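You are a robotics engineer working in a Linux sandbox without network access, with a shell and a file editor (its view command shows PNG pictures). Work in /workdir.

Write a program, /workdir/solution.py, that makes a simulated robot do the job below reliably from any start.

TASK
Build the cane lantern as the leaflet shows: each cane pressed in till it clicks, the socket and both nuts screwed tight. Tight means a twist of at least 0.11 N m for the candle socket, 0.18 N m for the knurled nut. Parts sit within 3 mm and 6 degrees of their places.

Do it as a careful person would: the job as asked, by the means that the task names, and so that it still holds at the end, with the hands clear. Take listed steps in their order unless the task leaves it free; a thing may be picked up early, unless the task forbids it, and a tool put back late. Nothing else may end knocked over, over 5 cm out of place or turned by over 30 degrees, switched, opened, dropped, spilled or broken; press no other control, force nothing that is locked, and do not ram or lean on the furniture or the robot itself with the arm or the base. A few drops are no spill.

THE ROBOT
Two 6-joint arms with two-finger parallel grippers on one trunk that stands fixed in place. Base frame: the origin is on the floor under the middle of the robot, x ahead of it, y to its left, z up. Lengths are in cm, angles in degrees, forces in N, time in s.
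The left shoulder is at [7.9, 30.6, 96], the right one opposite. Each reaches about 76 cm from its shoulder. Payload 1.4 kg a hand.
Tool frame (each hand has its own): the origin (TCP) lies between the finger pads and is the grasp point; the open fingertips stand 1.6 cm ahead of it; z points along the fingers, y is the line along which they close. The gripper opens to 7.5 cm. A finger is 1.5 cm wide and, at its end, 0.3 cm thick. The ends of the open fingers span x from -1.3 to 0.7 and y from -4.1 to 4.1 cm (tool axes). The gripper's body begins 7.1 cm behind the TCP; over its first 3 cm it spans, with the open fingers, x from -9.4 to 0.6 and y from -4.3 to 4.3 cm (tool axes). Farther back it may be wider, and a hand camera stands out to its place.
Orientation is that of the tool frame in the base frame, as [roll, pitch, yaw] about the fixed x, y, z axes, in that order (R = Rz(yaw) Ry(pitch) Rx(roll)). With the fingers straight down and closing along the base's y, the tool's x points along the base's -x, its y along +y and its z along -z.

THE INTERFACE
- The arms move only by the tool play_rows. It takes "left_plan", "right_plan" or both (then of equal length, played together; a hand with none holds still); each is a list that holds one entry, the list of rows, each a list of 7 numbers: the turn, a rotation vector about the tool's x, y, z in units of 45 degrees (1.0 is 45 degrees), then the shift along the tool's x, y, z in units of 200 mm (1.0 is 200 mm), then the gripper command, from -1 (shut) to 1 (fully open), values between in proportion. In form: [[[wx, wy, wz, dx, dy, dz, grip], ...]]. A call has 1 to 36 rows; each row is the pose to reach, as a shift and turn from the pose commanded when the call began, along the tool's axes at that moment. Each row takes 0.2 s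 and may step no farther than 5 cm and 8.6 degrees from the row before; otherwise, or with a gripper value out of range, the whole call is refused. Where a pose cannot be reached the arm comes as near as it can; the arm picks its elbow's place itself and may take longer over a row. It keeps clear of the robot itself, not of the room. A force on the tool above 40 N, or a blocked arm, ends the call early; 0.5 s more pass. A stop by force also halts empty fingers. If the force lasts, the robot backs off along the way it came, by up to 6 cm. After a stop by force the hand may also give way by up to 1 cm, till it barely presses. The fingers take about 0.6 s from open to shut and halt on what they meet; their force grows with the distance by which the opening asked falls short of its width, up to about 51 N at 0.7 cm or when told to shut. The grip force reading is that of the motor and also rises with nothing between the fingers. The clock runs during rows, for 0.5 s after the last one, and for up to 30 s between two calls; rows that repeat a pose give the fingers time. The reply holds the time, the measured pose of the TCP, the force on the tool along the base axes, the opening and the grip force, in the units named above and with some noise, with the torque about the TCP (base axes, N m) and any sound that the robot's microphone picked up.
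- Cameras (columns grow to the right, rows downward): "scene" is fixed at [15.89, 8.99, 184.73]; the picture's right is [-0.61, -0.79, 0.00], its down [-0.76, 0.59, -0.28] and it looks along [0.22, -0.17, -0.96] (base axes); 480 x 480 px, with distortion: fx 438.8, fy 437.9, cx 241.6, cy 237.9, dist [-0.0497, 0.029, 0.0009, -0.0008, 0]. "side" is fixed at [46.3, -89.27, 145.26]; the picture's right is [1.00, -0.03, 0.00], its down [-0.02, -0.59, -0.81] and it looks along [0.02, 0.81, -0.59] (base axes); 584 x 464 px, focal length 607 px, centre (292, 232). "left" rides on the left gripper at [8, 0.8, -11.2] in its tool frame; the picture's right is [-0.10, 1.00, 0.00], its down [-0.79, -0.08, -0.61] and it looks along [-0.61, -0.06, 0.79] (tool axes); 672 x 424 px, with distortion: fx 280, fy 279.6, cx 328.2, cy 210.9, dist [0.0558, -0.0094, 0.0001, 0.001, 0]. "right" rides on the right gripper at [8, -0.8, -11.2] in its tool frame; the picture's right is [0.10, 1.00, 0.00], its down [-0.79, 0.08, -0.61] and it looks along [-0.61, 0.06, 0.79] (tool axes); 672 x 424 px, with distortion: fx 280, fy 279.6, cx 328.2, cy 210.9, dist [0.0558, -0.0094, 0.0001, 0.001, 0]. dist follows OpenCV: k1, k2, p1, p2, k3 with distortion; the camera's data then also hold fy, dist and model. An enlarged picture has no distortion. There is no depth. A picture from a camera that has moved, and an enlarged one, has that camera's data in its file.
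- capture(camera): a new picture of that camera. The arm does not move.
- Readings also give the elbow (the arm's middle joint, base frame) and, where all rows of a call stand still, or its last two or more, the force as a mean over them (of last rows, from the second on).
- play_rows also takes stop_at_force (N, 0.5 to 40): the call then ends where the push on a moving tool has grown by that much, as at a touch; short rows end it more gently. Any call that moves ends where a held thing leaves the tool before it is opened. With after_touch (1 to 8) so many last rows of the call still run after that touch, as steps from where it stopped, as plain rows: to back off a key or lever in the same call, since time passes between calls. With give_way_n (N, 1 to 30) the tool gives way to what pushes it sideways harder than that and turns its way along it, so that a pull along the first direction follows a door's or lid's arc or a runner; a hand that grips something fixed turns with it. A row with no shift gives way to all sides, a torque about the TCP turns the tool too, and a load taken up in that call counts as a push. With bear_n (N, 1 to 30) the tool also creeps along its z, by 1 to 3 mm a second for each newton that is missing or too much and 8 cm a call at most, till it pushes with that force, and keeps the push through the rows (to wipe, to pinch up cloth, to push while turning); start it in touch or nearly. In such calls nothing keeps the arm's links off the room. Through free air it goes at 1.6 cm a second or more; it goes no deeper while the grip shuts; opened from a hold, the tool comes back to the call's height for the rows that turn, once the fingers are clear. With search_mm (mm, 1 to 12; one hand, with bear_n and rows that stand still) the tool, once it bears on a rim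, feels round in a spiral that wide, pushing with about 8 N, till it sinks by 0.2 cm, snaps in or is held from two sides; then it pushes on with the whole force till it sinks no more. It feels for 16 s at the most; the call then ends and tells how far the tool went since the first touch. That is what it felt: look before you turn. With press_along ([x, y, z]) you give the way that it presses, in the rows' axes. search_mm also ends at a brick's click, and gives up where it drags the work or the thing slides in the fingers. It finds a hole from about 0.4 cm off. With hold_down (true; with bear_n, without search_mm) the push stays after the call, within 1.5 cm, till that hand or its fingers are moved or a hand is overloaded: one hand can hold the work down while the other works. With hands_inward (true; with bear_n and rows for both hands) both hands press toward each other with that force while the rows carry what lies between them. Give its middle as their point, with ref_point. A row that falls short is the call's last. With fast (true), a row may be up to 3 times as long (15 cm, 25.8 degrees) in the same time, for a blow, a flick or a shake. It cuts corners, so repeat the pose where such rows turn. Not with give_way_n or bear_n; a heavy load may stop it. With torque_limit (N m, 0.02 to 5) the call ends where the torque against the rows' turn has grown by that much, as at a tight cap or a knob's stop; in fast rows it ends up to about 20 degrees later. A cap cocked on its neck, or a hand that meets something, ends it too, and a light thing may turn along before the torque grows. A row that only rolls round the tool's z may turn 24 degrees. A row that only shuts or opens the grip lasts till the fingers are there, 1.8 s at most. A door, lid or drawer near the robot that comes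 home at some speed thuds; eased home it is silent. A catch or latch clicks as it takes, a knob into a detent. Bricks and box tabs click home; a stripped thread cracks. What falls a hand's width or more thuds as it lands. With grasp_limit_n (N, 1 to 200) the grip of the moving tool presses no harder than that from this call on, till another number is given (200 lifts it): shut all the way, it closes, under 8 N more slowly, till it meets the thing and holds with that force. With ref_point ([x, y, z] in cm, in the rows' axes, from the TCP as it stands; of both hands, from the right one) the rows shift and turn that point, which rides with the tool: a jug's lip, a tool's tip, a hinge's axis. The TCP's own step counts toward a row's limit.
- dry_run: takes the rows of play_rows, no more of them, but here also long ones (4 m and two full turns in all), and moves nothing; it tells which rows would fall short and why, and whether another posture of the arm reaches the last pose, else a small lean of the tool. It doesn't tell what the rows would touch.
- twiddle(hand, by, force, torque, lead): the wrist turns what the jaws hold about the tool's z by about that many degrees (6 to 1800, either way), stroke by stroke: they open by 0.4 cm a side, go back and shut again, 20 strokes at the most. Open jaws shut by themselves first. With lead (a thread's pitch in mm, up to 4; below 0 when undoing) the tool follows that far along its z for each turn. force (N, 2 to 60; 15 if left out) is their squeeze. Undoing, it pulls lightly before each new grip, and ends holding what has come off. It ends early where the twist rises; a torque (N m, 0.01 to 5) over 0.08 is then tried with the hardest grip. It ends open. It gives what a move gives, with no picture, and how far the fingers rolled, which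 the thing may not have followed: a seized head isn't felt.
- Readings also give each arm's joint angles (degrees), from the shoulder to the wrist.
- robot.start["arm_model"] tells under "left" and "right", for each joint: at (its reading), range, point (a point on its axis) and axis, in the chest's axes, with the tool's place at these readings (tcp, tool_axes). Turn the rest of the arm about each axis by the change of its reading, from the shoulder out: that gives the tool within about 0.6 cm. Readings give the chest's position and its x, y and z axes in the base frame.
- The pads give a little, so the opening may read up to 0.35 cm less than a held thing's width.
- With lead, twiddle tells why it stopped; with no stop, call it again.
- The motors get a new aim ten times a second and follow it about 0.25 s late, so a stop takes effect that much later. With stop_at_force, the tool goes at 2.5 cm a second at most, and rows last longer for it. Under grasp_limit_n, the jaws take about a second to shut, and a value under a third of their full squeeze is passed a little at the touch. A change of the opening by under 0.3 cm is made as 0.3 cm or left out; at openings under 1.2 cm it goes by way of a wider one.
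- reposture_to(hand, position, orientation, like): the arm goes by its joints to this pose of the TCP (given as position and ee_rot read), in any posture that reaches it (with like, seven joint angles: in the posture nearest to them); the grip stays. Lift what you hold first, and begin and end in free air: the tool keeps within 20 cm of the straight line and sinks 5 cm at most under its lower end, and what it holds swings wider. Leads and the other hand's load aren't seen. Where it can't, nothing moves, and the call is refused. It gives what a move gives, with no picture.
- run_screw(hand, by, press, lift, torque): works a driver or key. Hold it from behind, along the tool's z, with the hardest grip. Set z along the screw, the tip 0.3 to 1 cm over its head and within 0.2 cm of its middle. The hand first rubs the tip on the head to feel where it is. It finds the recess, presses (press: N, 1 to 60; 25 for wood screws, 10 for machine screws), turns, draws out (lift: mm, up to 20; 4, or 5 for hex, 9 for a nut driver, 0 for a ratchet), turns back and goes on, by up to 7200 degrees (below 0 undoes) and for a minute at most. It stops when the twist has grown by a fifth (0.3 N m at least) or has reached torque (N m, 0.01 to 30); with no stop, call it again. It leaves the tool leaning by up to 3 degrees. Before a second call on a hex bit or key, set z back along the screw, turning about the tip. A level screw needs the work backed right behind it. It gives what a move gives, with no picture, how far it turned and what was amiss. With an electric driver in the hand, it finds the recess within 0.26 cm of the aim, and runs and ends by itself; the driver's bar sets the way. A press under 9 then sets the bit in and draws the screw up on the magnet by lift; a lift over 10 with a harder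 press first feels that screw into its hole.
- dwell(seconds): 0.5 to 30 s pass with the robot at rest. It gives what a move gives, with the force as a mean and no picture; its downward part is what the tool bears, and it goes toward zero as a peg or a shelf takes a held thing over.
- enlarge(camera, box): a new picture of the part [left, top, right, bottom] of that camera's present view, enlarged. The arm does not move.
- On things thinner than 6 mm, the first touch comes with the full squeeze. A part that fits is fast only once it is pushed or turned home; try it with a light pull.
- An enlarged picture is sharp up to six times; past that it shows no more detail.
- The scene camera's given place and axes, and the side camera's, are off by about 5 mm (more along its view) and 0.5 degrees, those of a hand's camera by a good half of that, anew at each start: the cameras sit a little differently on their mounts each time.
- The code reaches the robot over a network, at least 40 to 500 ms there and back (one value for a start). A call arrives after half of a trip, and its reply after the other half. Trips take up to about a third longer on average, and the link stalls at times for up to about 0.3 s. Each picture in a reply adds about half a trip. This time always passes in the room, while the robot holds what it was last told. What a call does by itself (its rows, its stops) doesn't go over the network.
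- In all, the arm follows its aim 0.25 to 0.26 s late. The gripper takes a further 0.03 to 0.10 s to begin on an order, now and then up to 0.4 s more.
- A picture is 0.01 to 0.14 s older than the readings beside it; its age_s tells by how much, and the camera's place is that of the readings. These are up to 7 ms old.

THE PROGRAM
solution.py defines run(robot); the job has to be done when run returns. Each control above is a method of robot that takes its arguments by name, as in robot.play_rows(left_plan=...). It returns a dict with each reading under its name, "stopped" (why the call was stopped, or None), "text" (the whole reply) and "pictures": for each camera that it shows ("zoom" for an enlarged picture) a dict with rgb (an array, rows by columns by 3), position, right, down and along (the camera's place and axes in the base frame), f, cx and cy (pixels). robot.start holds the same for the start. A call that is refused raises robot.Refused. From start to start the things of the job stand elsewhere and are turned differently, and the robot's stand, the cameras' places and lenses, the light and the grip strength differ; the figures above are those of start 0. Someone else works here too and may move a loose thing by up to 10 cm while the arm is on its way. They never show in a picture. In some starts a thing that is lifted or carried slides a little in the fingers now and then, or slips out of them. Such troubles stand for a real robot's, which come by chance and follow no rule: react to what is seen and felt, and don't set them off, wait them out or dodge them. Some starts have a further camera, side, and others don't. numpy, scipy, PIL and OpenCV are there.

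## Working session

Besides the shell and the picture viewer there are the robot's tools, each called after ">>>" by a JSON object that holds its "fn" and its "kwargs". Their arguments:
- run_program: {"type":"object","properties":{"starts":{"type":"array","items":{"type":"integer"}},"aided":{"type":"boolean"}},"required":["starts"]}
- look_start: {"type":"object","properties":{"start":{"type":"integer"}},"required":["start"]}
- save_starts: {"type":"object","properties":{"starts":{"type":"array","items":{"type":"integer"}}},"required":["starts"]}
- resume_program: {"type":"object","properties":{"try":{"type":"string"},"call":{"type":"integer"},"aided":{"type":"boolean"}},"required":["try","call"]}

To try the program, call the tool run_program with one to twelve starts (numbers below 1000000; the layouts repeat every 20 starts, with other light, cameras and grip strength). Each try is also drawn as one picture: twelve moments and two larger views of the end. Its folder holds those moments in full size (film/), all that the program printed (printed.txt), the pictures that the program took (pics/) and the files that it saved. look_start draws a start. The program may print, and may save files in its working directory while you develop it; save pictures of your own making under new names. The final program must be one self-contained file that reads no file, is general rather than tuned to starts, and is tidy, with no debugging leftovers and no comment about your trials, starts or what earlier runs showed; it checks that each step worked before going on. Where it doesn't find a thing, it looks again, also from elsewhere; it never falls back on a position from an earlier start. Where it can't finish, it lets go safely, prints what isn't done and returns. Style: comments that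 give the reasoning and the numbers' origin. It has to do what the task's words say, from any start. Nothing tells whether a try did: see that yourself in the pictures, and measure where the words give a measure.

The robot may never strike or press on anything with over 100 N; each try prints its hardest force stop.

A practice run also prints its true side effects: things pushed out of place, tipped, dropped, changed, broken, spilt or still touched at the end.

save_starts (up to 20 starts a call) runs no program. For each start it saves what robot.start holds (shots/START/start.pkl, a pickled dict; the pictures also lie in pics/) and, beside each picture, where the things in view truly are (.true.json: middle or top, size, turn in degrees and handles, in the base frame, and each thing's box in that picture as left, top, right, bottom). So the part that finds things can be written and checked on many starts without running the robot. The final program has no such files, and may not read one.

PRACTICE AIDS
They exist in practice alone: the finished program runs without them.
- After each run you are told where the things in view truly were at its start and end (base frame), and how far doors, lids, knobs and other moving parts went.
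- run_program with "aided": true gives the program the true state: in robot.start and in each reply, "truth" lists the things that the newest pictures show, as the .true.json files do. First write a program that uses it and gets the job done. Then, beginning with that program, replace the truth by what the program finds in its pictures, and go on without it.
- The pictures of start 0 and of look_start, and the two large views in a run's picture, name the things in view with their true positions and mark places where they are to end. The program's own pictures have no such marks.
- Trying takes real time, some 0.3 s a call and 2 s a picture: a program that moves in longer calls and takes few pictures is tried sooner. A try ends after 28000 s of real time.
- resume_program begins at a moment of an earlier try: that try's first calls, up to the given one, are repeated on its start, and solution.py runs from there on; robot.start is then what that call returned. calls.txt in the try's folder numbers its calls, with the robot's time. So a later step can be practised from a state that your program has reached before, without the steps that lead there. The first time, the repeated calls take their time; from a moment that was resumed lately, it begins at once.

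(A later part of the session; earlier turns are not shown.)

```bash
cd /workdir && cat src/g_bench.py
```

```text
# ---------------------------------------------------------------- what stands where

LARGE = ('foot', 'left rack', 'right rack')
LOOSE = ('socket', 'candle', 'glass', 'ring', 'nut 1', 'nut 2')

# How far a thing may differ from where it was noted, as three shifts and three turns.
ANYWHERE = [2, 2, 2, 6, 6, 6]  # seen by an arm that is not calibrated yet
ON_TABLE = [1.5, 1.5, 0.3, 0.3, 0.3, 3]
IN_HAND = [0.2, 0.12, 0.15, 0.7, 2, 1]  # in the tool's axes: the pads leave it free mainly in x and about y
SLID = [0.6, 0.12, 0.6, 0.7, 8, 1]


def clearance(points, barrels):
    """The least distance from points to barrels (x, y, radius, bottom, top), each taken down to the table."""
    if len(barrels) == 0:
        return np.inf
    aside = flat_distance(points[:, None], barrels[:, :3]) - barrels[:, 2]
    above = points[:, 2:] - barrels[:, 4]
    return (np.hypot(aside.clip(0), above.clip(0)) + np.maximum(aside, above).clip(max=0)).min()


def hidden(eye, points, barrels):
    """The share of points that barrels hide from eye."""
    return np.any([ray_hits(eye, points, barrel, 0) < 1 for barrel in barrels], 0).mean()


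def beyond(eye, points, height):
    """Where the rays from eye through points come down to a height."""
    return eye + (points - eye) * (eye[2] - height) / np.maximum(eye[2] - points[:, 2:], 0.1)


def levelled(T, height):
    return upright(np.r_[T[:2, 3], height], bearing(T[:3, 0]))


class Calibration:
    """Least squares over sightings of level plates, for the arms' offsets and camera seats and the plates' poses."""

    # How large each unknown may be.  Per arm: four terms for each joint's offset (the robot's description gives
    # 2 to 6 degrees in all), then the seat's shifts and turns.  Per plate: x, y and yaw.  Last, the table.
    ARM_SPREAD = np.r_[[0.6, 1.2, 1.2, 2.5, 2, 3.5], [0.7] * 6, [0.5] * 6, [0.4] * 6, [0.3] * 3, [0.35] * 3]
    SPREAD = np.r_[ARM_SPREAD, ARM_SPREAD, [1, 1, 10] * 2, 0.3]

    def __init__(self, arms, plates):
        self.arms, self.surveyed, self.plates = arms, plates, dict(plates)
        self.sightings = []
        self.x = np.zeros(len(self.SPREAD))

    def count(self, arm):
        return sum(sighting[0] is arm for sighting in self.sightings)

    def add(self, arm, name, seen):
        self.sightings.append((arm, name, arm.q, arm.read, seen))
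        for _ in range(4):
            normal, pull = np.diag(self.SPREAD ** -2), -self.x / self.SPREAD ** 2
            for sighting in self.sightings:
                miss, slopes = self.linearised(*sighting)
                weighted = slopes.T / np.sqrt(1 + miss @ miss / 20)  # a stray sighting counts for less
                normal, pull = normal + weighted @ slopes, pull + weighted @ miss
            self.x += np.linalg.solve(normal, pull)
            for each, own in zip(self.arms, self.x[:60].reshape(2, 30)):
                each.offset_terms = own[:24].reshape(4, 6).copy()
                each.seat = each.stated_seat @ frame(own[24:27], rot(own[27:]))
            for plate, (x, y, yaw) in zip(self.surveyed, self.x[60:66].reshape(2, 3)):
                self.plates[plate] = nudged(self.surveyed[plate], np.array([x, y, self.x[66], 0, 0, yaw]))

    def discord(self):
        """The mean square of the sightings' misses, in units of their noise."""
        return np.mean([np.sum(self.linearised(*sighting)[0] ** 2) for sighting in self.sightings])

    def linearised(self, arm, name, q, read, seen):
        """A sighting's miss and its slopes, in units of its noise: 0.2 degrees, and what that makes at its range."""
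        tool = arm.as_true(read, q)
        camera = tool @ arm.seat
        plate = camera @ seen

        def at_plate(twists, origin):
            return np.vstack([twists[:3] + np.radians(np.cross(twists[3:].T, plate[:3, 3] - origin)).T, twists[3:]])

        joints = at_plate(arm.forward(q + arm.offsets(q))[1], tool[:3, 3])
        slopes = np.zeros((6, len(self.x)))
        own, its = 30 * self.arms.index(arm), 60 + 3 * list(self.surveyed).index(name)
        slopes[:, own:own + 24] = np.tile(joints, 4) * arm.offset_basis(q).ravel()
        slopes[:, own + 24:own + 30] = at_plate(np.kron(np.eye(2), camera[:3, :3]), camera[:3, 3])
        slopes[[0, 1, 5, 2], [its, its + 1, its + 2, 66]] = -1
        noise = np.repeat([np.radians(0.2) * np.linalg.norm(seen[:3, 3]), 0.2], 3)
        return gap_to(plate, self.plates[name]) / noise, slopes / noise[:, None]


class Bench:
    """The table and the things on it."""

    def __init__(self, robot, arms):
        self.robot, self.arms = robot, arms
        self.table = 74.0  # a table's usual height; calibrate() measures it
        self.shapes = {name: SHAPES[kind_of(name)] for name in LOOSE}
        self.shapes.update({'foot': FOOT, 'left rack': FULL_RACK, 'right rack': FULL_RACK})  # these change with the work
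        self.poses = {}
        self.others = []
        self.top_view = None
        self.scene_error = np.zeros(3)

    def scene_views(self):
        whole = View(self.robot.capture(camera='scene')['pictures']['scene'])
        corners = np.array([[0, 0, 0], [0, 33, 0], [33, 0, 0], [33, 33, 0]])
        boxes = [whole.box_round(corners + [x, y, self.table]) for x in (20, 53) for y in (-66, -33, 0, 33)]
        return [whole] + [View(self.robot.enlarge(camera='scene', box=box)['pictures']['zoom']) for box in boxes if box]

    def read_off(self, views, names, error, others=()):
        """Find the named things in pictures from one place.  Large ones come first, so as to rule them out."""
        top, shift = TopView(views, self.table, [arm.shoulder for arm in self.arms]), np.r_[error, 0, 0, 0]
        top.claim(Shape(screens=[(x, y, radius, 0, top.LEVEL, NOTHING) for x, y, radius, *_ in others]), upright(self.table * UP))
        for name in set(self.poses) - set(names):
            top.claim(self.shapes[name], nudged(self.poses[name], shift))
        large = {'left rack': lambda: top.rack(1), 'right rack': lambda: top.rack(-1),
                 'foot': lambda: top.foot(self.shapes['foot']), 'ring': top.ring}
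        small = {'socket': lambda: top.brass_disc(SOCKET, 1.0), 'nut': lambda: top.brass_disc(NUT, 0.8),
                 'candle': top.candle, 'glass': top.glass, 'cane': top.cane,
                 FALLEN + 'glass': lambda: top.fallen(top.tint()[0], 0.006, SHAPES[FALLEN + 'glass']),
                 FALLEN + 'cane': lambda: top.fallen(top.stray_wood(), 0.35, SHAPES[FALLEN + 'cane'])}
        found = {name: finder() for name, finder in large.items() if name in names}
        top.leave_out_leaflets()
        found.update({name: finder() for kind, finder in small.items() for name in names if kind_of(name) == kind})
        return top, {name: nudged(T, -shift) for name, T in found.items() if T is not None}

    def survey(self, names):
        """Find things with the scene camera, and those that it does not show with the hands' cameras."""
        for arm in self.arms:
            self.park(arm)
        self.top_view, found = self.read_off(self.scene_views(), names, self.scene_error)
        self.others = self.top_view.other_things()
        missing = [name for name in names if name not in found]
        for name, pose in found.items():
            self.note_found(name, pose)
        for (reach, swing), arm in product(((26, 35), (38, 10), (38, 50), (26, -15)), self.arms):
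            if missing:
                heading = -swing * arm.outward
                self.travel(arm, hand_pose(np.r_[(arm.shoulder + reach * toward(heading))[:2], self.table + 22], heading, 10))
                missing = self.scout(arm, missing)
        if missing:
            raise Lost(missing[0])

    def seek(self, name):
        """Find a part that may have fallen over.  Returns the name under which it is noted, or None."""
        for arm in self.arms:
            self.park(arm)
        views, guesses, seen = self.scene_views(), (name, FALLEN + name), []
        for guess in guesses:
            self.poses.pop(guess, None)
            self.shapes[guess] = SHAPES[kind_of(guess)]
        for guess in guesses:
            self.poses.update(self.read_off(views, [guess], self.scene_error, self.others)[1])
            if guess in self.poses:
                with suppress(Lost):
                    seen.append((self.look_out(guess, 0.65), guess, self.poses[guess]))
                del self.poses[guess]
        if not seen:
            return None
        _, guess, self.poses[guess] = max(seen, key=lambda sighting: sighting[0])
        return guess

    def note_found(self, name, pose):
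        if name == 'foot' and name in self.poses:  # from above, the foot looks the same after half a turn
            turn = bearing(pose[:3, 0]) - bearing(self.poses[name][:3, 0])
            pose = pose @ upright(0, wrapped(turn, 180) - turn)
        self.poses[name] = pose

    def scout(self, arm, names):
        """Search a hand camera's whole picture; what it seems to show is checked.  Returns the names still missing."""
        missing = list(names)
        for name, pose in self.read_off([arm.look()], names, np.zeros(3))[1].items():
            known = dict(self.poses)
            try:
                self.note_found(name, pose)
                self.spot(arm, name, 3.0, 0.7)
                missing.remove(name)
            except Lost:
                self.poses = known
        return missing

    def barrels(self, without=(), near=None):
        """All that a hand has to keep clear of."""
        rows = list(self.others)
        for name, pose in self.poses.items():
            if name not in without:
                for x, y, radius, low, high, _ in self.shapes[name].barrels + self.shapes[name].screens:
                    rows.append((*carried(pose, [x, y, 0])[:2], radius, pose[2, 3] + low, pose[2, 3] + high + 0.2))
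        rows = np.array(rows).reshape(-1, 5)
        return rows if near is None else rows[flat_distance(rows[:, :3], near) - rows[:, 2] < 22]

    @contextmanager
    def leaving_out(self, names):
        """For planning as if these things had been taken away."""
        poses, self.poses = self.poses, {name: pose for name, pose in self.poses.items() if name not in names}
        yield
        self.poses = poses

    # Getting about

    def headroom(self):
        return self.barrels()[:, 4].max(initial=self.table + POST_TOP) - self.table + 2

    def climb(self, arm, pose, room, bulk=None):
        """The way up from a pose till hand and load are room above the table."""
        return arm.way_up(pose, max(self.table + room - carried(pose, arm.bulk() if bulk is None else bulk)[:, 2].min(), 0))

    def travel(self, arm, goal, opening=None):
        """Up, across on the level and down to goal.  An empty hand passes above everything; a load goes as low
        as it can, so that it would not fall far; on the way the soft arm may dip by 1.5 cm."""
        for other in self.arms:
            if other is not arm:
                self.park(other)
        barrels, headroom, bulk = self.barrels(), self.headroom(), arm.bulk()
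        least = max(carried(T, bulk)[:, 2].min() for T in (arm.pose, goal)) - self.table
        for room in np.r_[np.arange(least, headroom, 1.5) if arm.load else [], headroom]:
            up, down = self.climb(arm, arm.pose, room), self.climb(arm, goal, room)[::-1]
            if all(clearance(carried(T, bulk), barrels) > 2.3 for T in up[-1:] + arm.sweep(up[-1], down[0], 8)):
                break
        arm.move(*up, up[-1], down[0], speed=12 if arm.load else 18, opening=opening)  # a pause keeps the corner sharp
        if not np.allclose(down[0], goal):
            arm.move(*down[1:], goal, speed=10)

    def park(self, arm):
        """Out to the side, where the arm hides nothing of the table and leaves the other one room."""
        swing = 70 * arm.outward
        goal = hand_pose(np.r_[(arm.shoulder + 27 * toward(swing))[:2], arm.shoulder[2] + 2], swing, 10)
        if flat_distance(arm.pose[:3, 3], goal[:3, 3]) > 4:
            arm.move(*self.climb(arm, arm.pose, self.headroom()), goal, speed=20)

    def nearest_arm(self, point):
        return min(self.arms, key=lambda arm: flat_distance(arm.shoulder, point))

    # Seeing

    def spot(self, arm, name, reach, least=0.55):
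        """Look at a thing, which may be reach cm off, and note where it stands.  Returns the fit's support."""
        guess = levelled(self.poses[name], self.table)
        view = arm.look(carried(guess, self.shapes[name].hull(reach + 0.5)))
        fit = self.best_fit(arm, name, view, guess, ON_TABLE, reach, least)
        self.poses[name] = fit.pose
        return fit.support

    def glance(self, arm, name, reach, least=0.55):
        """Spot a thing that was seen a moment ago, unless too little of it shows from here."""
        view, pose = arm.view_from(arm.pose, arm.width), self.poses[name]
        points = outline(self.as_seen(arm, name, pose), carried(inv(pose), view.pose[:3, 3]))[0]
        if view.clear(carried(pose, points)).sum() > 4 * self.shapes[name].radius + 12:
            self.spot(arm, name, reach, least)

    def as_seen(self, arm, name, pose):
        """A thing's shape with all that may hide it from the camera.  A held ring can be looked through."""
        shape = self.shapes[name] + self.screens_round(pose, [name])
        if not arm.load:
            return shape
        return shape + (RING_WALL if arm.name == 'ring' else arm.load).at(carried(inv(pose) @ arm.pose, arm.held[:3, 3])).as_screen()

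    def best_fit(self, arm, name, view, guess, spread, reach, least):
        """A thing's fit.  If the first is poor, a narrow search follows, since the built lantern's many edges can
        lead a wide one astray.  Other turns of foot and ring are tried only in a free view from afar."""
        shape, fits, afar = self.as_seen(arm, name, guess), [], reach > 2 and not arm.load
        turns = {'foot': (-8, 8, -16, 16), 'ring': (-8.6, 8.6)}.get(name, ()) if afar else ()
        for yaw, width in [(0, reach), (0, 0.6), (0, 0.3)] + [(yaw, reach) for yaw in turns]:
            fit = Fit(view, shape, guess @ upright(0, yaw), spread, width)
            fits.append(Fit(view, shape, fit.pose, spread, 0.3) if spread is ANYWHERE else fit)
            if fits[-1].support > 0.82:
                break
        fit = max(fits, key=lambda f: f.support)
        if name == 'foot' and afar:  # only the posts tell one station from the next
            turned = [fit.pose @ upright(0, STATION_ANGLES[k]) for k in (0, 1, -1, 2, -2, 3, -3)]
            brass = [sampled(view.tones, view.project(carried(T, POST_ENDS)))[..., GREEN].mean() for T in turned]
            other = Fit(view, shape, turned[np.argmax(brass)], spread, 0.3) if max(brass) > brass[0] + 0.05 else fit
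            fit = other if other.support > fit.support - 0.03 else fit
        if fit.support < least:
            raise Lost(name)
        return fit

    def screens_round(self, pose, without=(), material=NOTHING):
        """What stands round an upright pose, as screens in its frame.  Of a part's own material, they blank its
        outline from behind as well."""
        return Shape(screens=[(*carried(inv(pose), [x, y, pose[2, 3]])[:2], r, low - pose[2, 3], high - pose[2, 3], material)
                              for x, y, r, low, high in self.barrels(without, near=pose[:3, 3])])

    def stand_off(self, arm, near, marker):
        """A pose of the hand on its way to this one, with the load low over the table and seen against it, and
        with the marker in view but far enough off to be safe if it has been moved."""
        barrels, bulk, rim = self.barrels(near=near[:3, 3]), arm.bulk(), carried(arm.held, arm.load.hull(0.4, 5))
        wanted = carried(self.poses[marker], self.shapes[marker].hull(0)[::3])
        lowest, centre = carried(near, bulk)[:, 2].min() - self.table, (near @ arm.held)[:3, 3]
        shifts = np.array([[x, y, room - lowest] for x, y, room in product(range(-24, 25, 3), range(-24, 25, 3), (3, 7, 12))])
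        costs = (flat_distance(shifts, 0) + flat_distance(near[:3, 3] + shifts, arm.pose[:3, 3]) / 2 + 2 * (shifts[:, 2] + lowest)) / 80
        costs += (arm.load.radius + 5 - flat_distance((centre + shifts)[:, None], wanted).min(1)).clip(0) / 10
        best = (np.inf, near)
        for cost, shift in sorted(zip(costs, shifts), key=lambda option: option[0]):
            if cost > best[0]:
                break
            pose = frame(near[:3, 3] + shift, near[:3, :3])
            eye, below = carried(pose, arm.seat[:3, 3]), np.r_[(centre + shift)[:2], self.table]
            behind = beyond(eye, carried(pose, rim), self.table)
            for points in (behind, below + 5 * toward(np.arange(0, 360, 30))):
                cost += 1 - self.top_view.bare(points + self.scene_error).mean()
            if cost < best[0] and clearance(carried(pose, bulk), barrels) > 2.4:
                cost += hidden(eye, behind, barrels) + hidden(eye, wanted, arm.load.at(centre + shift).barrels) / 2
                cost += (1 - arm.view_from(pose, arm.width).clear(wanted).mean()) / 2
                cost += max(10 - np.linalg.norm(wanted - eye, axis=1).min(), 0) / 10  # from nearer, outlines fit badly
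                if cost < best[0] and arm.slack(pose) > 3:
                    best = (cost, pose)
        return best[1]

    def look_out(self, name, least=0.55):
        """Find a thing from above everything.  It may be hidden from one side."""
        point, shape = self.poses[name][:3, 3], self.shapes[name]
        arm = self.nearest_arm(point)
        for pose in self.viewpoints(arm, point, shape, 2):
            self.travel(arm, pose)
            with suppress(Lost):
                return self.spot(arm, name, 2.5, least)
        raise Lost(name)

    def calibrate(self):
        """Have both arms look at foot and ring from many sides, which tells their errors and the table's height."""
        surveyed = {name: self.poses[name] for name in ('foot', 'ring')}
        calibration = Calibration(self.arms, surveyed)
        for arm in self.arms:
            for name in sorted(surveyed, key=lambda name: flat_distance(surveyed[name][:3, 3], arm.shoulder)):
                failures = 0
                for pose in self.viewpoints(arm, self.poses[name][:3, 3], RING, 7):
                    try:
                        self.travel(arm, pose)
                        self.sight(arm, name, calibration)
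                    except Setback:
                        failures += 1
                        if failures > 2:
                            raise
        if calibration.discord() > 12:
            raise Setback('foot or ring was moved while it was being looked at')
        self.table = self.poses['foot'][2, 3]
        error = np.mean([surveyed[name][:3, 3] - self.poses[name][:3, 3] for name in surveyed], 0)
        self.scene_error += error * [1, 1, 0]
        for name in set(self.poses) - set(surveyed):
            self.poses[name] = nudged(self.poses[name], np.r_[-error, 0, 0, 0])

    def sight(self, arm, name, calibration):
        guess, reach = self.poses[name], 4.5 if calibration.count(arm) < 4 else 2.5
        view = arm.look(carried(guess, self.shapes[name].hull(reach)))
        fit = self.best_fit(arm, name, view, guess, ANYWHERE, reach, 0.7)
        calibration.add(arm, name, inv(view.pose) @ fit.pose)
        self.poses.update(calibration.plates)

    def viewpoints(self, arm, point, shape, count):
        """Poses above everything with a shape at point in plain view: the nearest, then the most unlike postures."""
        rim, options = point + (shape.radius + 0.2) * toward(np.arange(0, 360, 30)), []
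        swing, level = bearing(point - arm.shoulder), self.table + self.headroom() + 1
        barrels = [b for b in self.barrels(near=point) if flat_distance(b[:3], point) > max(b[2], shape.radius)]
        for roll, lean, back, higher in product((0, -35, 35, -70, 70), (0, 12, 25, 40), (-4, 2, 8, 14, 20, 26), (0, 8)):
            pose = hand_pose(point - back * toward(swing + roll / 2), swing + roll, lean)
            pose = raised(pose, level + higher - carried(pose, hand_points(FULL_OPENING))[:, 2].min())
            view = arm.view_from(pose, arm.opening)
            pixels, eye = view.project(rim), view.pose[:3, 3]
            steep = flat_distance(eye, point) < (1.2 if shape.holes else 2) * (eye[2] - point[2])  # or holes close up
            if steep and view.shows(pixels, 25).all() and view.covered(pixels).mean() < 0.3 and arm.slack(pose) > 3:
                options.append((np.linalg.norm(eye - point) + 12 * hidden(eye, rim, barrels), arm.solve(pose)[0], pose))
        options.sort(key=lambda option: option[0])
        options = [option for option in options if option[0] < options[0][0] + 12]
        chosen = options[:1]
        while len(chosen) < min(count, len(options)):
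            chosen.append(max(options, key=lambda o: min(np.linalg.norm((o[1] - c[1]) * [1, 1, 1, 1, 1, 0.5]) for c in chosen)))
        return [pose for _, _, pose in sorted(chosen, key=lambda c: (c is not chosen[0], c[1][5]))]
```

```bash
cd /workdir && cat src/h_hands.py
```

```text
# ---------------------------------------------------------------- choosing how to hold a part

LEANS = (0, 10, 20, 30, 38, 45, 50, 53, 55, 57, 60, 66, 72)  # leaning forward reaches farther, but sees and steers less well
Plan = namedtuple('Plan', 'cost arm take put angle')  # take and put are poses of the hand; angle is a stroke from put


class Planner:
    """Weighs the ways in which a hand can get at a part: by reach, room and a free line of sight."""

    def __init__(self, bench):
        self.bench = bench
        self.caution = 0  # the setbacks in the present step; each one makes plans keep farther from the arms' limits

    def cost(self, arm, hand, opening, barrels, rise, spare):
        """What it costs to have the hand at this pose and to come and go by way of the pose rise above it.

        It must have reach to spare, and should have a little over a centimetre, the error of a look from afar.
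        """
        def reaches(farther):
            return arm.slack(nudged(hand, np.r_[rise * UP + farther * toward(bearing(pinch - arm.shoulder)), 0, 0, 0])) >= 0

        pinch = carried(hand, PINCH)
        roll = wrapped(heading_of(hand) - bearing(pinch - arm.shoulder))
        if abs(roll) > 112:
            return np.inf
        slack = arm.slack(hand)
        if slack < 0 or ((stretched := not reaches(1.2 + 0.7 * self.caution)) and not reaches(spare)):
            return np.inf
        points = np.vstack([hand_points(opening), hand_points(round(opening - 1.3, 1))])
        bulk = carried(hand, points)
        beside = barrels[flat_distance(barrels[:, :3], pinch) > barrels[:, 2]]
        around = beside[beside[:, 4] > bulk[:, 2].min()]
        way = [hand] + self.bench.climb(arm, raised(hand, rise), self.bench.headroom(), points)[:-1]
        room = min(min(clearance(carried(T, points), around) for T in way), bulk[points[:, 2] < -5, 2].min() - self.bench.table)
        if room < 0.2:
            return np.inf
        eye = carried(raised(hand, rise), arm.seat[:3, 3])
        below = pinch - np.linspace(0, min(pinch[2] - self.bench.table - 0.5, 6), 5)[:, None] * UP
        sight = hidden(eye, below, around) + hidden(eye, beyond(eye, below, self.bench.table), beside)
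        return 3 * stretched + (max(0, 18 - slack) / 9) ** 2 + abs(roll) / 75 + 2 * max(0, 1.3 - room) ** 2 + sight

    def ways(self, arm, name, pose, hold, rise):
        """The costs and hand poses of one hold on a part at pose, for each turn at which the part looks the same."""
        grasp = grasp_of(name)
        here = name in self.bench.poses and flat_distance(self.bench.poses[name][:3, 3], pose[:3, 3]) < 0.1
        barrels = self.bench.barrels([] if here else [name], near=pose[:3, 3])
        hands = [pose @ upright(0, yaw) @ hold for yaw in np.arange(0, 359, grasp.period or 7.5)]
        swing = bearing(pose[:3, 3] - arm.shoulder)
        hands.sort(key=lambda hand: wrapped(heading_of(hand) - swing))
        spare = 0 if here else 1  # feeling about for a seat takes the hand that much farther out
        return [(self.cost(arm, hand, grasp.opening, barrels, rise, spare), hand) for hand in hands]

    def best_way(self, *how):
        return *min(self.ways(*how), key=lambda way: way[0]), 0

    def stroke(self, worth, *how):
        """The best arc for screwing, clockwise from above: its cost, the hand at its start, and its angle.  An
        arc of `worth` degrees costs 1 for being no longer."""
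        ways, best = self.ways(*how), (np.inf, None, 0)
        for first, last in product(range(len(ways)), repeat=2):
            if 5 <= first - last <= 18:
                angle = 7.5 * (first - last)
                cost = max(way[0] for way in ways[last:first + 1]) + worth / angle
                best = min(best, (cost, ways[first][1], angle), key=lambda arc: arc[0])
        return best

    @staticmethod
    def holds(name, lean):
        """Hand poses in the part's frame, a little higher if the camera would otherwise come down on the table."""
        grasp = grasp_of(name)
        holds = [pinching(grasp.pinch + grasp.tip * UP, heading, lean) for heading in grasp.headings]
        return [raised(T, np.clip(0.3 - carried(T, hand_points(grasp.opening))[:, 2].min(), 0, 0.45)) for T in holds]

    def plan(self, name, start, end, leans=LEANS[:6], arms=None, worth=0):
        """The cheapest way to bring a part from one pose to another, or None.  It has to stay upright, so the
        hand leans alike at both.  With no start, only the end counts; with worth, a stroke follows there."""
        best, rise = Plan(np.inf, None, None, None, 0), rise_over(name)
        for lean, arm in product(leans, arms or self.bench.arms):
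            for hold in self.holds(name, lean) if lean_cost(lean) < best.cost else ():
                take = (0, None) if start is None else self.best_way(arm, name, start, hold, rise)
                if take[0] + lean_cost(lean) < best.cost:
                    put = self.stroke(worth, arm, name, end, hold, rise) if worth else self.best_way(arm, name, end, hold, rise)
                    best = min(best, Plan(take[0] + put[0] + lean_cost(lean), arm, take[1], *put[1:]), key=lambda p: p.cost)
        return best if best.arm else None

    def free_places(self, radius, without, gap):
        """Places on the table where a thing of this radius has a gap to all else."""
        top = self.bench.top_view
        inside = (top.distance_to(~top.top | ~top.likely) > radius + 1.5) & (np.abs(top.grid[..., 1]) < 50)
        places = top.along_ray(top.grid[::4, ::4][inside[::4, ::4]], 0) - self.bench.scene_error
        places[:, 2] = self.bench.table
        barrels = self.bench.barrels(without)
        return places[(flat_distance(places[:, None], barrels[:, :3]) - barrels[:, 2]).min(1) > radius + gap]


def lean_cost(lean):
    return (lean / 22) ** 2


def rise_over(name):
    """How far above its grip the hand has to be for the fingertips to clear the part."""
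    return SHAPES[kind_of(name)].height - grasp_of(name).tip + 2


# ---------------------------------------------------------------- taking and putting

class Hands:
    """The motions that all steps are made of.  A hand pose that is planned on a thing goes along with it."""

    def __init__(self, bench):
        self.bench = bench

    def approach(self, arm, name, marker, hand):
        """Hover over a part, look at the thing that marks its place, and come down with the fingers open."""
        bench, grasp, rise = self.bench, grasp_of(name), rise_over(name)
        planned = levelled(bench.poses[marker], bench.table)
        bench.travel(arm, raised(hand, rise), grasp.opening)
        bench.glance(arm, marker, 1.5)
        moved = bench.poses[marker] @ inv(planned) @ hand
        if flat_distance(moved[:3, 3], hand[:3, 3]) > 1.5:
            raise Setback('the %s has shifted, so its grasp is planned anew' % marker)
        hand = frame(moved[:3, 3], rot((heading_of(moved) - heading_of(hand)) * UP) @ hand[:3, :3]) @ frame([0, -arm.middle, 0])
        leaning = (hand @ frame(PINCH, rot([0, -more, 0])) @ frame(-PINCH) for more in (0, 2, 4, 6))  # each reaches farther
        hand = max(leaning, key=lambda T: min(arm.slack(raised(T, rise)), 0))
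        if arm.slack(raised(hand, rise)) < -3:
            raise Setback('the %s is too far off for this grasp' % name)
        arm.move(raised(hand, rise), speed=3)
        arm.name = name
        for height in [h for h in (2.0, 1.0, 0.4) if h < rise]:
            arm.steer(raised(hand, height))
        arm.settle(hand, 0.2, 0.25)
        if grasp.tip == 0:  # so low a part is only caught with the fingertips on the table
            self.feel_down(arm, hand, 0, -1.2)
            arm.steer(arm.pose, learn=False)

    @staticmethod
    def has_hold(arm):
        return -0.5 < arm.width - grasp_of(arm.name).width < 0.3

    def close_on(self, arm, pose):
        """Shut the fingers on a part at pose.  They draw it into their middle plane."""
        arm.grip(0, grasp_of(arm.name).force)
        if not self.has_hold(arm):
            raise Lost(arm.name)
        arm.origin, arm.held = (arm.pose, pose), inv(arm.pose) @ pose
        arm.held[1, 3] += arm.middle - self.pinch_in_hand(arm)[1]

    @staticmethod
    def pinch_in_hand(arm):
        grasp = grasp_of(arm.name)
        pinches = [carried(arm.held @ upright(0, yaw), grasp.pinch + grasp.tip * UP) for yaw in np.arange(0, 359, grasp.period or 360)]
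        return min(pinches, key=lambda point: np.linalg.norm(point - PINCH))

    @staticmethod
    def lift(arm, shape, height):
        arm.load, arm.weight = shape, grasp_of(arm.name).weight
        arm.move(*arm.way_up(arm.pose, height), speed=4)

    def draw_in(self, arm):
        """Bring a load from far out as near as there is room before it goes higher, so that it is in reach if it drops."""
        way, barrels = [arm.pose], self.bench.barrels()
        while flat_distance(way[-1][:3, 3], arm.shoulder) > 58 and clearance(carried(way[-1], arm.bulk()), barrels) > 1.5:
            way.append(nudged(way[-1], np.r_[toward(bearing(arm.shoulder - way[-1][:3, 3])), 0, 0, 0]))
        if len(way) > 3:
            arm.move(way[-2], speed=8)

    def look_in_hand(self, arm):
        """Measure how the load sits in the fingers, with a wider search if it seems to have slid.  Only the part
        of its outline that has bare table behind it is trusted."""
        guess, about = arm.pose @ arm.held, arm.pose @ frame(PINCH)
        view = arm.look(carried(guess, arm.load.hull(1.5)))
        shape = arm.load + self.bench.screens_round(levelled(guess, guess[2, 3]), material=arm.load.barrels[0][5])
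        fit, wide = Fit(view, shape, guess, IN_HAND, 0.5, about), Fit(view, shape, guess, SLID, 1.5, about)
        if wide.support > max(fit.support + 0.1, 0.7):
            fit = wide
        if fit.support > 0.55:
            arm.held = inv(arm.pose) @ fit.pose
        if fit.support > 0.7 and not grasp_of(arm.name).period:
            arm.middle += 0.5 * (self.pinch_in_hand(arm)[1] - arm.middle)
        return fit.support

    @staticmethod
    def holding_at(arm, hand, place):
        """The pose nearest to hand that has the load stand at place, or at a turn of it that looks the same."""
        load, period = inv(place) @ hand @ arm.held, grasp_of(arm.name).period
        yaw = bearing((rot(np.degrees(np.cross(load[:3, 2], UP))) @ load[:3, :3])[:, 0])
        return place @ upright(0, yaw - wrapped(yaw, period) if period else yaw) @ inv(arm.held)

    def let_go(self, arm):
        arm.grip(grasp_of(arm.name).opening)
        name, arm.name, arm.load = arm.name, None, None
        arm.move(*arm.way_up(arm.pose, rise_over(name)), speed=5)

    def set_down(self, arm, hand, place):
        """Stand the load on the table, which may be half a centimetre from where it is thought to be."""
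        name, shape, goal = arm.name, arm.load, self.holding_at(arm, hand, place)
        self.bench.travel(arm, raised(goal, 1.8))
        self.look_in_hand(arm)
        goal = self.holding_at(arm, hand, place)
        arm.steer(raised(goal, 1.0))
        self.feel_down(arm, goal, 0.9, -1.0)
        arm.weight = 0.0
        arm.steer(raised(arm.pose, -0.1), learn=False)
        self.bench.poses[name], self.bench.shapes[name] = levelled(arm.pose @ arm.held, self.bench.table), shape
        self.let_go(arm)

    @staticmethod
    def height_over(arm, goal):
        return carried(arm.pose, arm.tip[:3, 3])[2] - carried(goal, arm.tip[:3, 3])[2]

    def feel_down(self, arm, goal, start, end):
        """Sink from start to end above goal, or till the tool no longer follows.  Returns the height reached."""
        for height in np.linspace(start, end, int(np.ceil((start - end) / 0.35)) + 1)[1:]:
            arm.steer(raised(goal, height), learn=False)
            if self.height_over(arm, goal) > height + 0.3:
                break
        return self.height_over(arm, goal)

    def aim(self, arm, marker, hand, seat):
        """The hand's pose for the load in its seat.  The camera rides with the load, so the arm's errors cancel out."""
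        self.bench.glance(arm, marker, 1.0)
        return self.holding_at(arm, hand, self.bench.poses[marker] @ frame(seat))

    def come_over(self, arm, marker, above):
        """Carry the load to a pose over its seat.  A cane goes in between its neighbours if it can, not over them."""
        bench = self.bench
        outside = nudged(above, np.r_[3.9 * toward(bearing((above @ arm.held - bench.poses[marker])[:3, 3])) + UP, 0, 0, 0])
        way = np.vstack([carried(T, arm.bulk()) for T in arm.line(outside, above, 4)])
        if kind_of(arm.name) == 'cane' and arm.slack(outside) > 3 and clearance(way, bench.barrels(near=above[:3, 3])) > 1:
            bench.travel(arm, outside)
            arm.move(above, speed=5)
        else:
            bench.travel(arm, above)

    def line_up(self, arm, marker, hand, seat, mouth, hover):
        """Bring the load to just over the mouth of its seat, with a look before and after the last descent."""
        self.come_over(arm, marker, raised(self.holding_at(arm, hand, self.bench.poses[marker] @ frame(seat)), hover))
        goal = self.aim(arm, marker, hand, seat)
        for height in [hover - 0.4] + ([mouth + 1.3] if hover > mouth + 2 else []) + [mouth + 0.8]:
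            arm.steer(raised(goal, height))
        return self.aim(arm, marker, hand, seat)

    def sink(self, arm, goal, start, rest):
        """Go down from start above goal, with a light push if the load stops short of rest.  Returns its height."""
        arm.settle(raised(goal, start))
        height = self.feel_down(arm, goal, start, -0.3)
        for force in (3, 5, 5, 5):
            if height < rest + 0.1:
                break
            arm.press(raised(goal, height - 0.1), force)
            before, height = height, self.height_over(arm, goal)
            if force == 5 and before - height < 0.1:
                break
        return height

    def sound_mouth(self, arm, goal, mouth):
        """Set the load down beside its seat's middle, on the mouth, to learn its true height in the hand.

        The picture tells its direction from the camera well, so it is corrected along that line.
        """
        beside = nudged(goal, np.r_[0.7 * toward(heading_of(goal) + 90), 0, 0, 0])
        arm.settle(raised(beside, mouth + 0.6), 0.15)
        arm.press(raised(beside, self.feel_down(arm, beside, mouth + 0.6, mouth - 0.8) - 0.1), 3)
        error, sight = self.height_over(arm, goal) - mouth, arm.held[:3, 3] - arm.seat[:3, 3]
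        arm.steer(raised(beside, mouth + error + 1.2), learn=False)
        arm.held = nudged(arm.held, np.r_[error * sight / -(goal[2, :3] @ sight), 0, 0, 0])

    @staticmethod
    def likeliest(fitting, misses):
        """Where a seat is most likely to lie (ahead, aside) from where the pictures put it, given the landings
        that missed it.  Pictures err most along the line of sight, and a thread takes only within a millimetre."""
        offsets = np.array(list(product(np.arange(-0.5, 0.7, 0.02), np.arange(-0.36, 0.37, 0.02))))
        odds = np.exp(-0.5 * np.sum(((offsets - [fitting.ahead, 0]) / [0.13, 0.09]) ** 2, 1))
        for miss in misses:
            odds *= 1 - 0.85 * np.exp(-(flat_distance(offsets, miss) / 0.09) ** 2)
        return offsets[np.argmax(odds)]

    def lower_into(self, arm, marker, hand, seat, fitting, hover):
        """Start the load in its seat, feeling about for it in small hops.  Returns the hand's pose for the load
        right home."""
        bench, depth, arm.heard = self.bench, fitting.mouth - fitting.rest, ''
        for _ in range(3):
            above = raised(self.holding_at(arm, hand, bench.poses[marker] @ frame(seat)), hover)
            bench.travel(arm, bench.stand_off(arm, above, marker))
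            self.look_in_hand(arm)
            bench.glance(arm, marker, 2.5, 0.45)
            aim = self.line_up(arm, marker, hand, seat, fitting.mouth, hover)
            if depth < 0.5:  # too shallow to tell in from out by the pictures' heights
                self.sound_mouth(arm, aim, fitting.mouth)
                aim = self.holding_at(arm, hand, bench.poses[marker] @ frame(seat))
            axes, misses, drift = toward(heading_of(aim) + np.array([0, 90])), [], np.zeros(2)
            for _ in range(10):
                offset = self.likeliest(fitting, misses)
                goal = nudged(aim, np.r_[(offset - drift) @ axes, 0, 0, 0])
                if misses or depth < 0.5:
                    arm.steer(raised(goal, fitting.mouth + 0.7), learn=False)
                height = self.sink(arm, goal, fitting.mouth + 0.35, fitting.rest)
                if height < fitting.rest + min(0.5, depth / 2):
                    return nudged(aim, np.r_[offset @ axes, 0, 0, 0])
                misses.append(axes @ gap_to(aim @ arm.tip, arm.pose @ arm.tip)[:3])
                drift += 0.4 * (misses[-1] - offset)  # the last push tends to carry the load the same way each time
                arm.steer(raised(goal, fitting.mouth + 1.2), learn=False)
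            arm.move(raised(goal, hover), speed=3)
        raise Setback('the %s would not go in' % arm.name)

    @staticmethod
    def snap_in(arm, goal):
        """Press a cane home.  Its click comes at 13 to 18 N if it stands straight; let go, it rights itself in its hole."""
        for forces in ((9, 13, 16, 19), (13, 16, 19, 23), (16, 23, 28)):
            for force in forces:
                if 'snap' not in arm.heard:
                    arm.press(goal, force)
            arm.steer(goal, learn=False)
            if 'snap' in arm.heard:
                return True
            arm.grip(GRASPS['cane'].opening)
            arm.grip(0)
        return False

    @staticmethod
    def turn(arm, hand, first, last, press=0.0, **options):
        """Swing the hand clockwise, from first to last degrees past this pose, about the upright axis between its
        pads, and press down along it.  Returns whether the pads have kept to that axis; they stray by up to 0.45."""
        axis = frame(carried(hand, PINCH + [0, arm.middle, 0]))
        angles = np.linspace(first, last, int(np.ceil(abs(last - first) / 7.6)) + 1)
        rows = [arm.sprung(arm.as_read(axis @ upright(0, -angle) @ inv(axis) @ hand), -press * UP, PINCH) for angle in angles]
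        played = arm.play(arm.line(arm.command, rows[0], 4) + rows[1:] + rows[-1:], **options)
        return (played or arm.met_twist) and flat_distance(carried(arm.pose, PINCH), axis[:3, 3]) < 0.65

    def screw(self, arm, hand, angle, piece, idle):
        """One stroke, in pieces so that the lantern is not swung far once the part is down.  True if it is down.

        idle collects the twists read in free turns: they are the wrist's own friction.
        """
        for first in np.arange(0, angle, piece):
            if not self.turn(arm, hand, first, min(first + piece, angle), press=7, torque_limit=0.15):
                break
            if arm.met_twist or arm.twist > np.median(idle) + 0.1:
                return True
            idle.append(arm.twist)
        return False

    def pull_tight(self, arm, hand, twist):
        """Inch on till the twist read has reached the one given.  Returns the most that it reached.

        The foot alone would turn along at about 0.16 N m; pressed down with 12 N it holds three times that.
        """
        most = 0.0
        for first in np.arange(0, 37.5, 1.25):
            if most > twist or not self.turn(arm, hand, first, first + 1.25, press=12):
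                break
            most = max(most, arm.twist)
        return most
```

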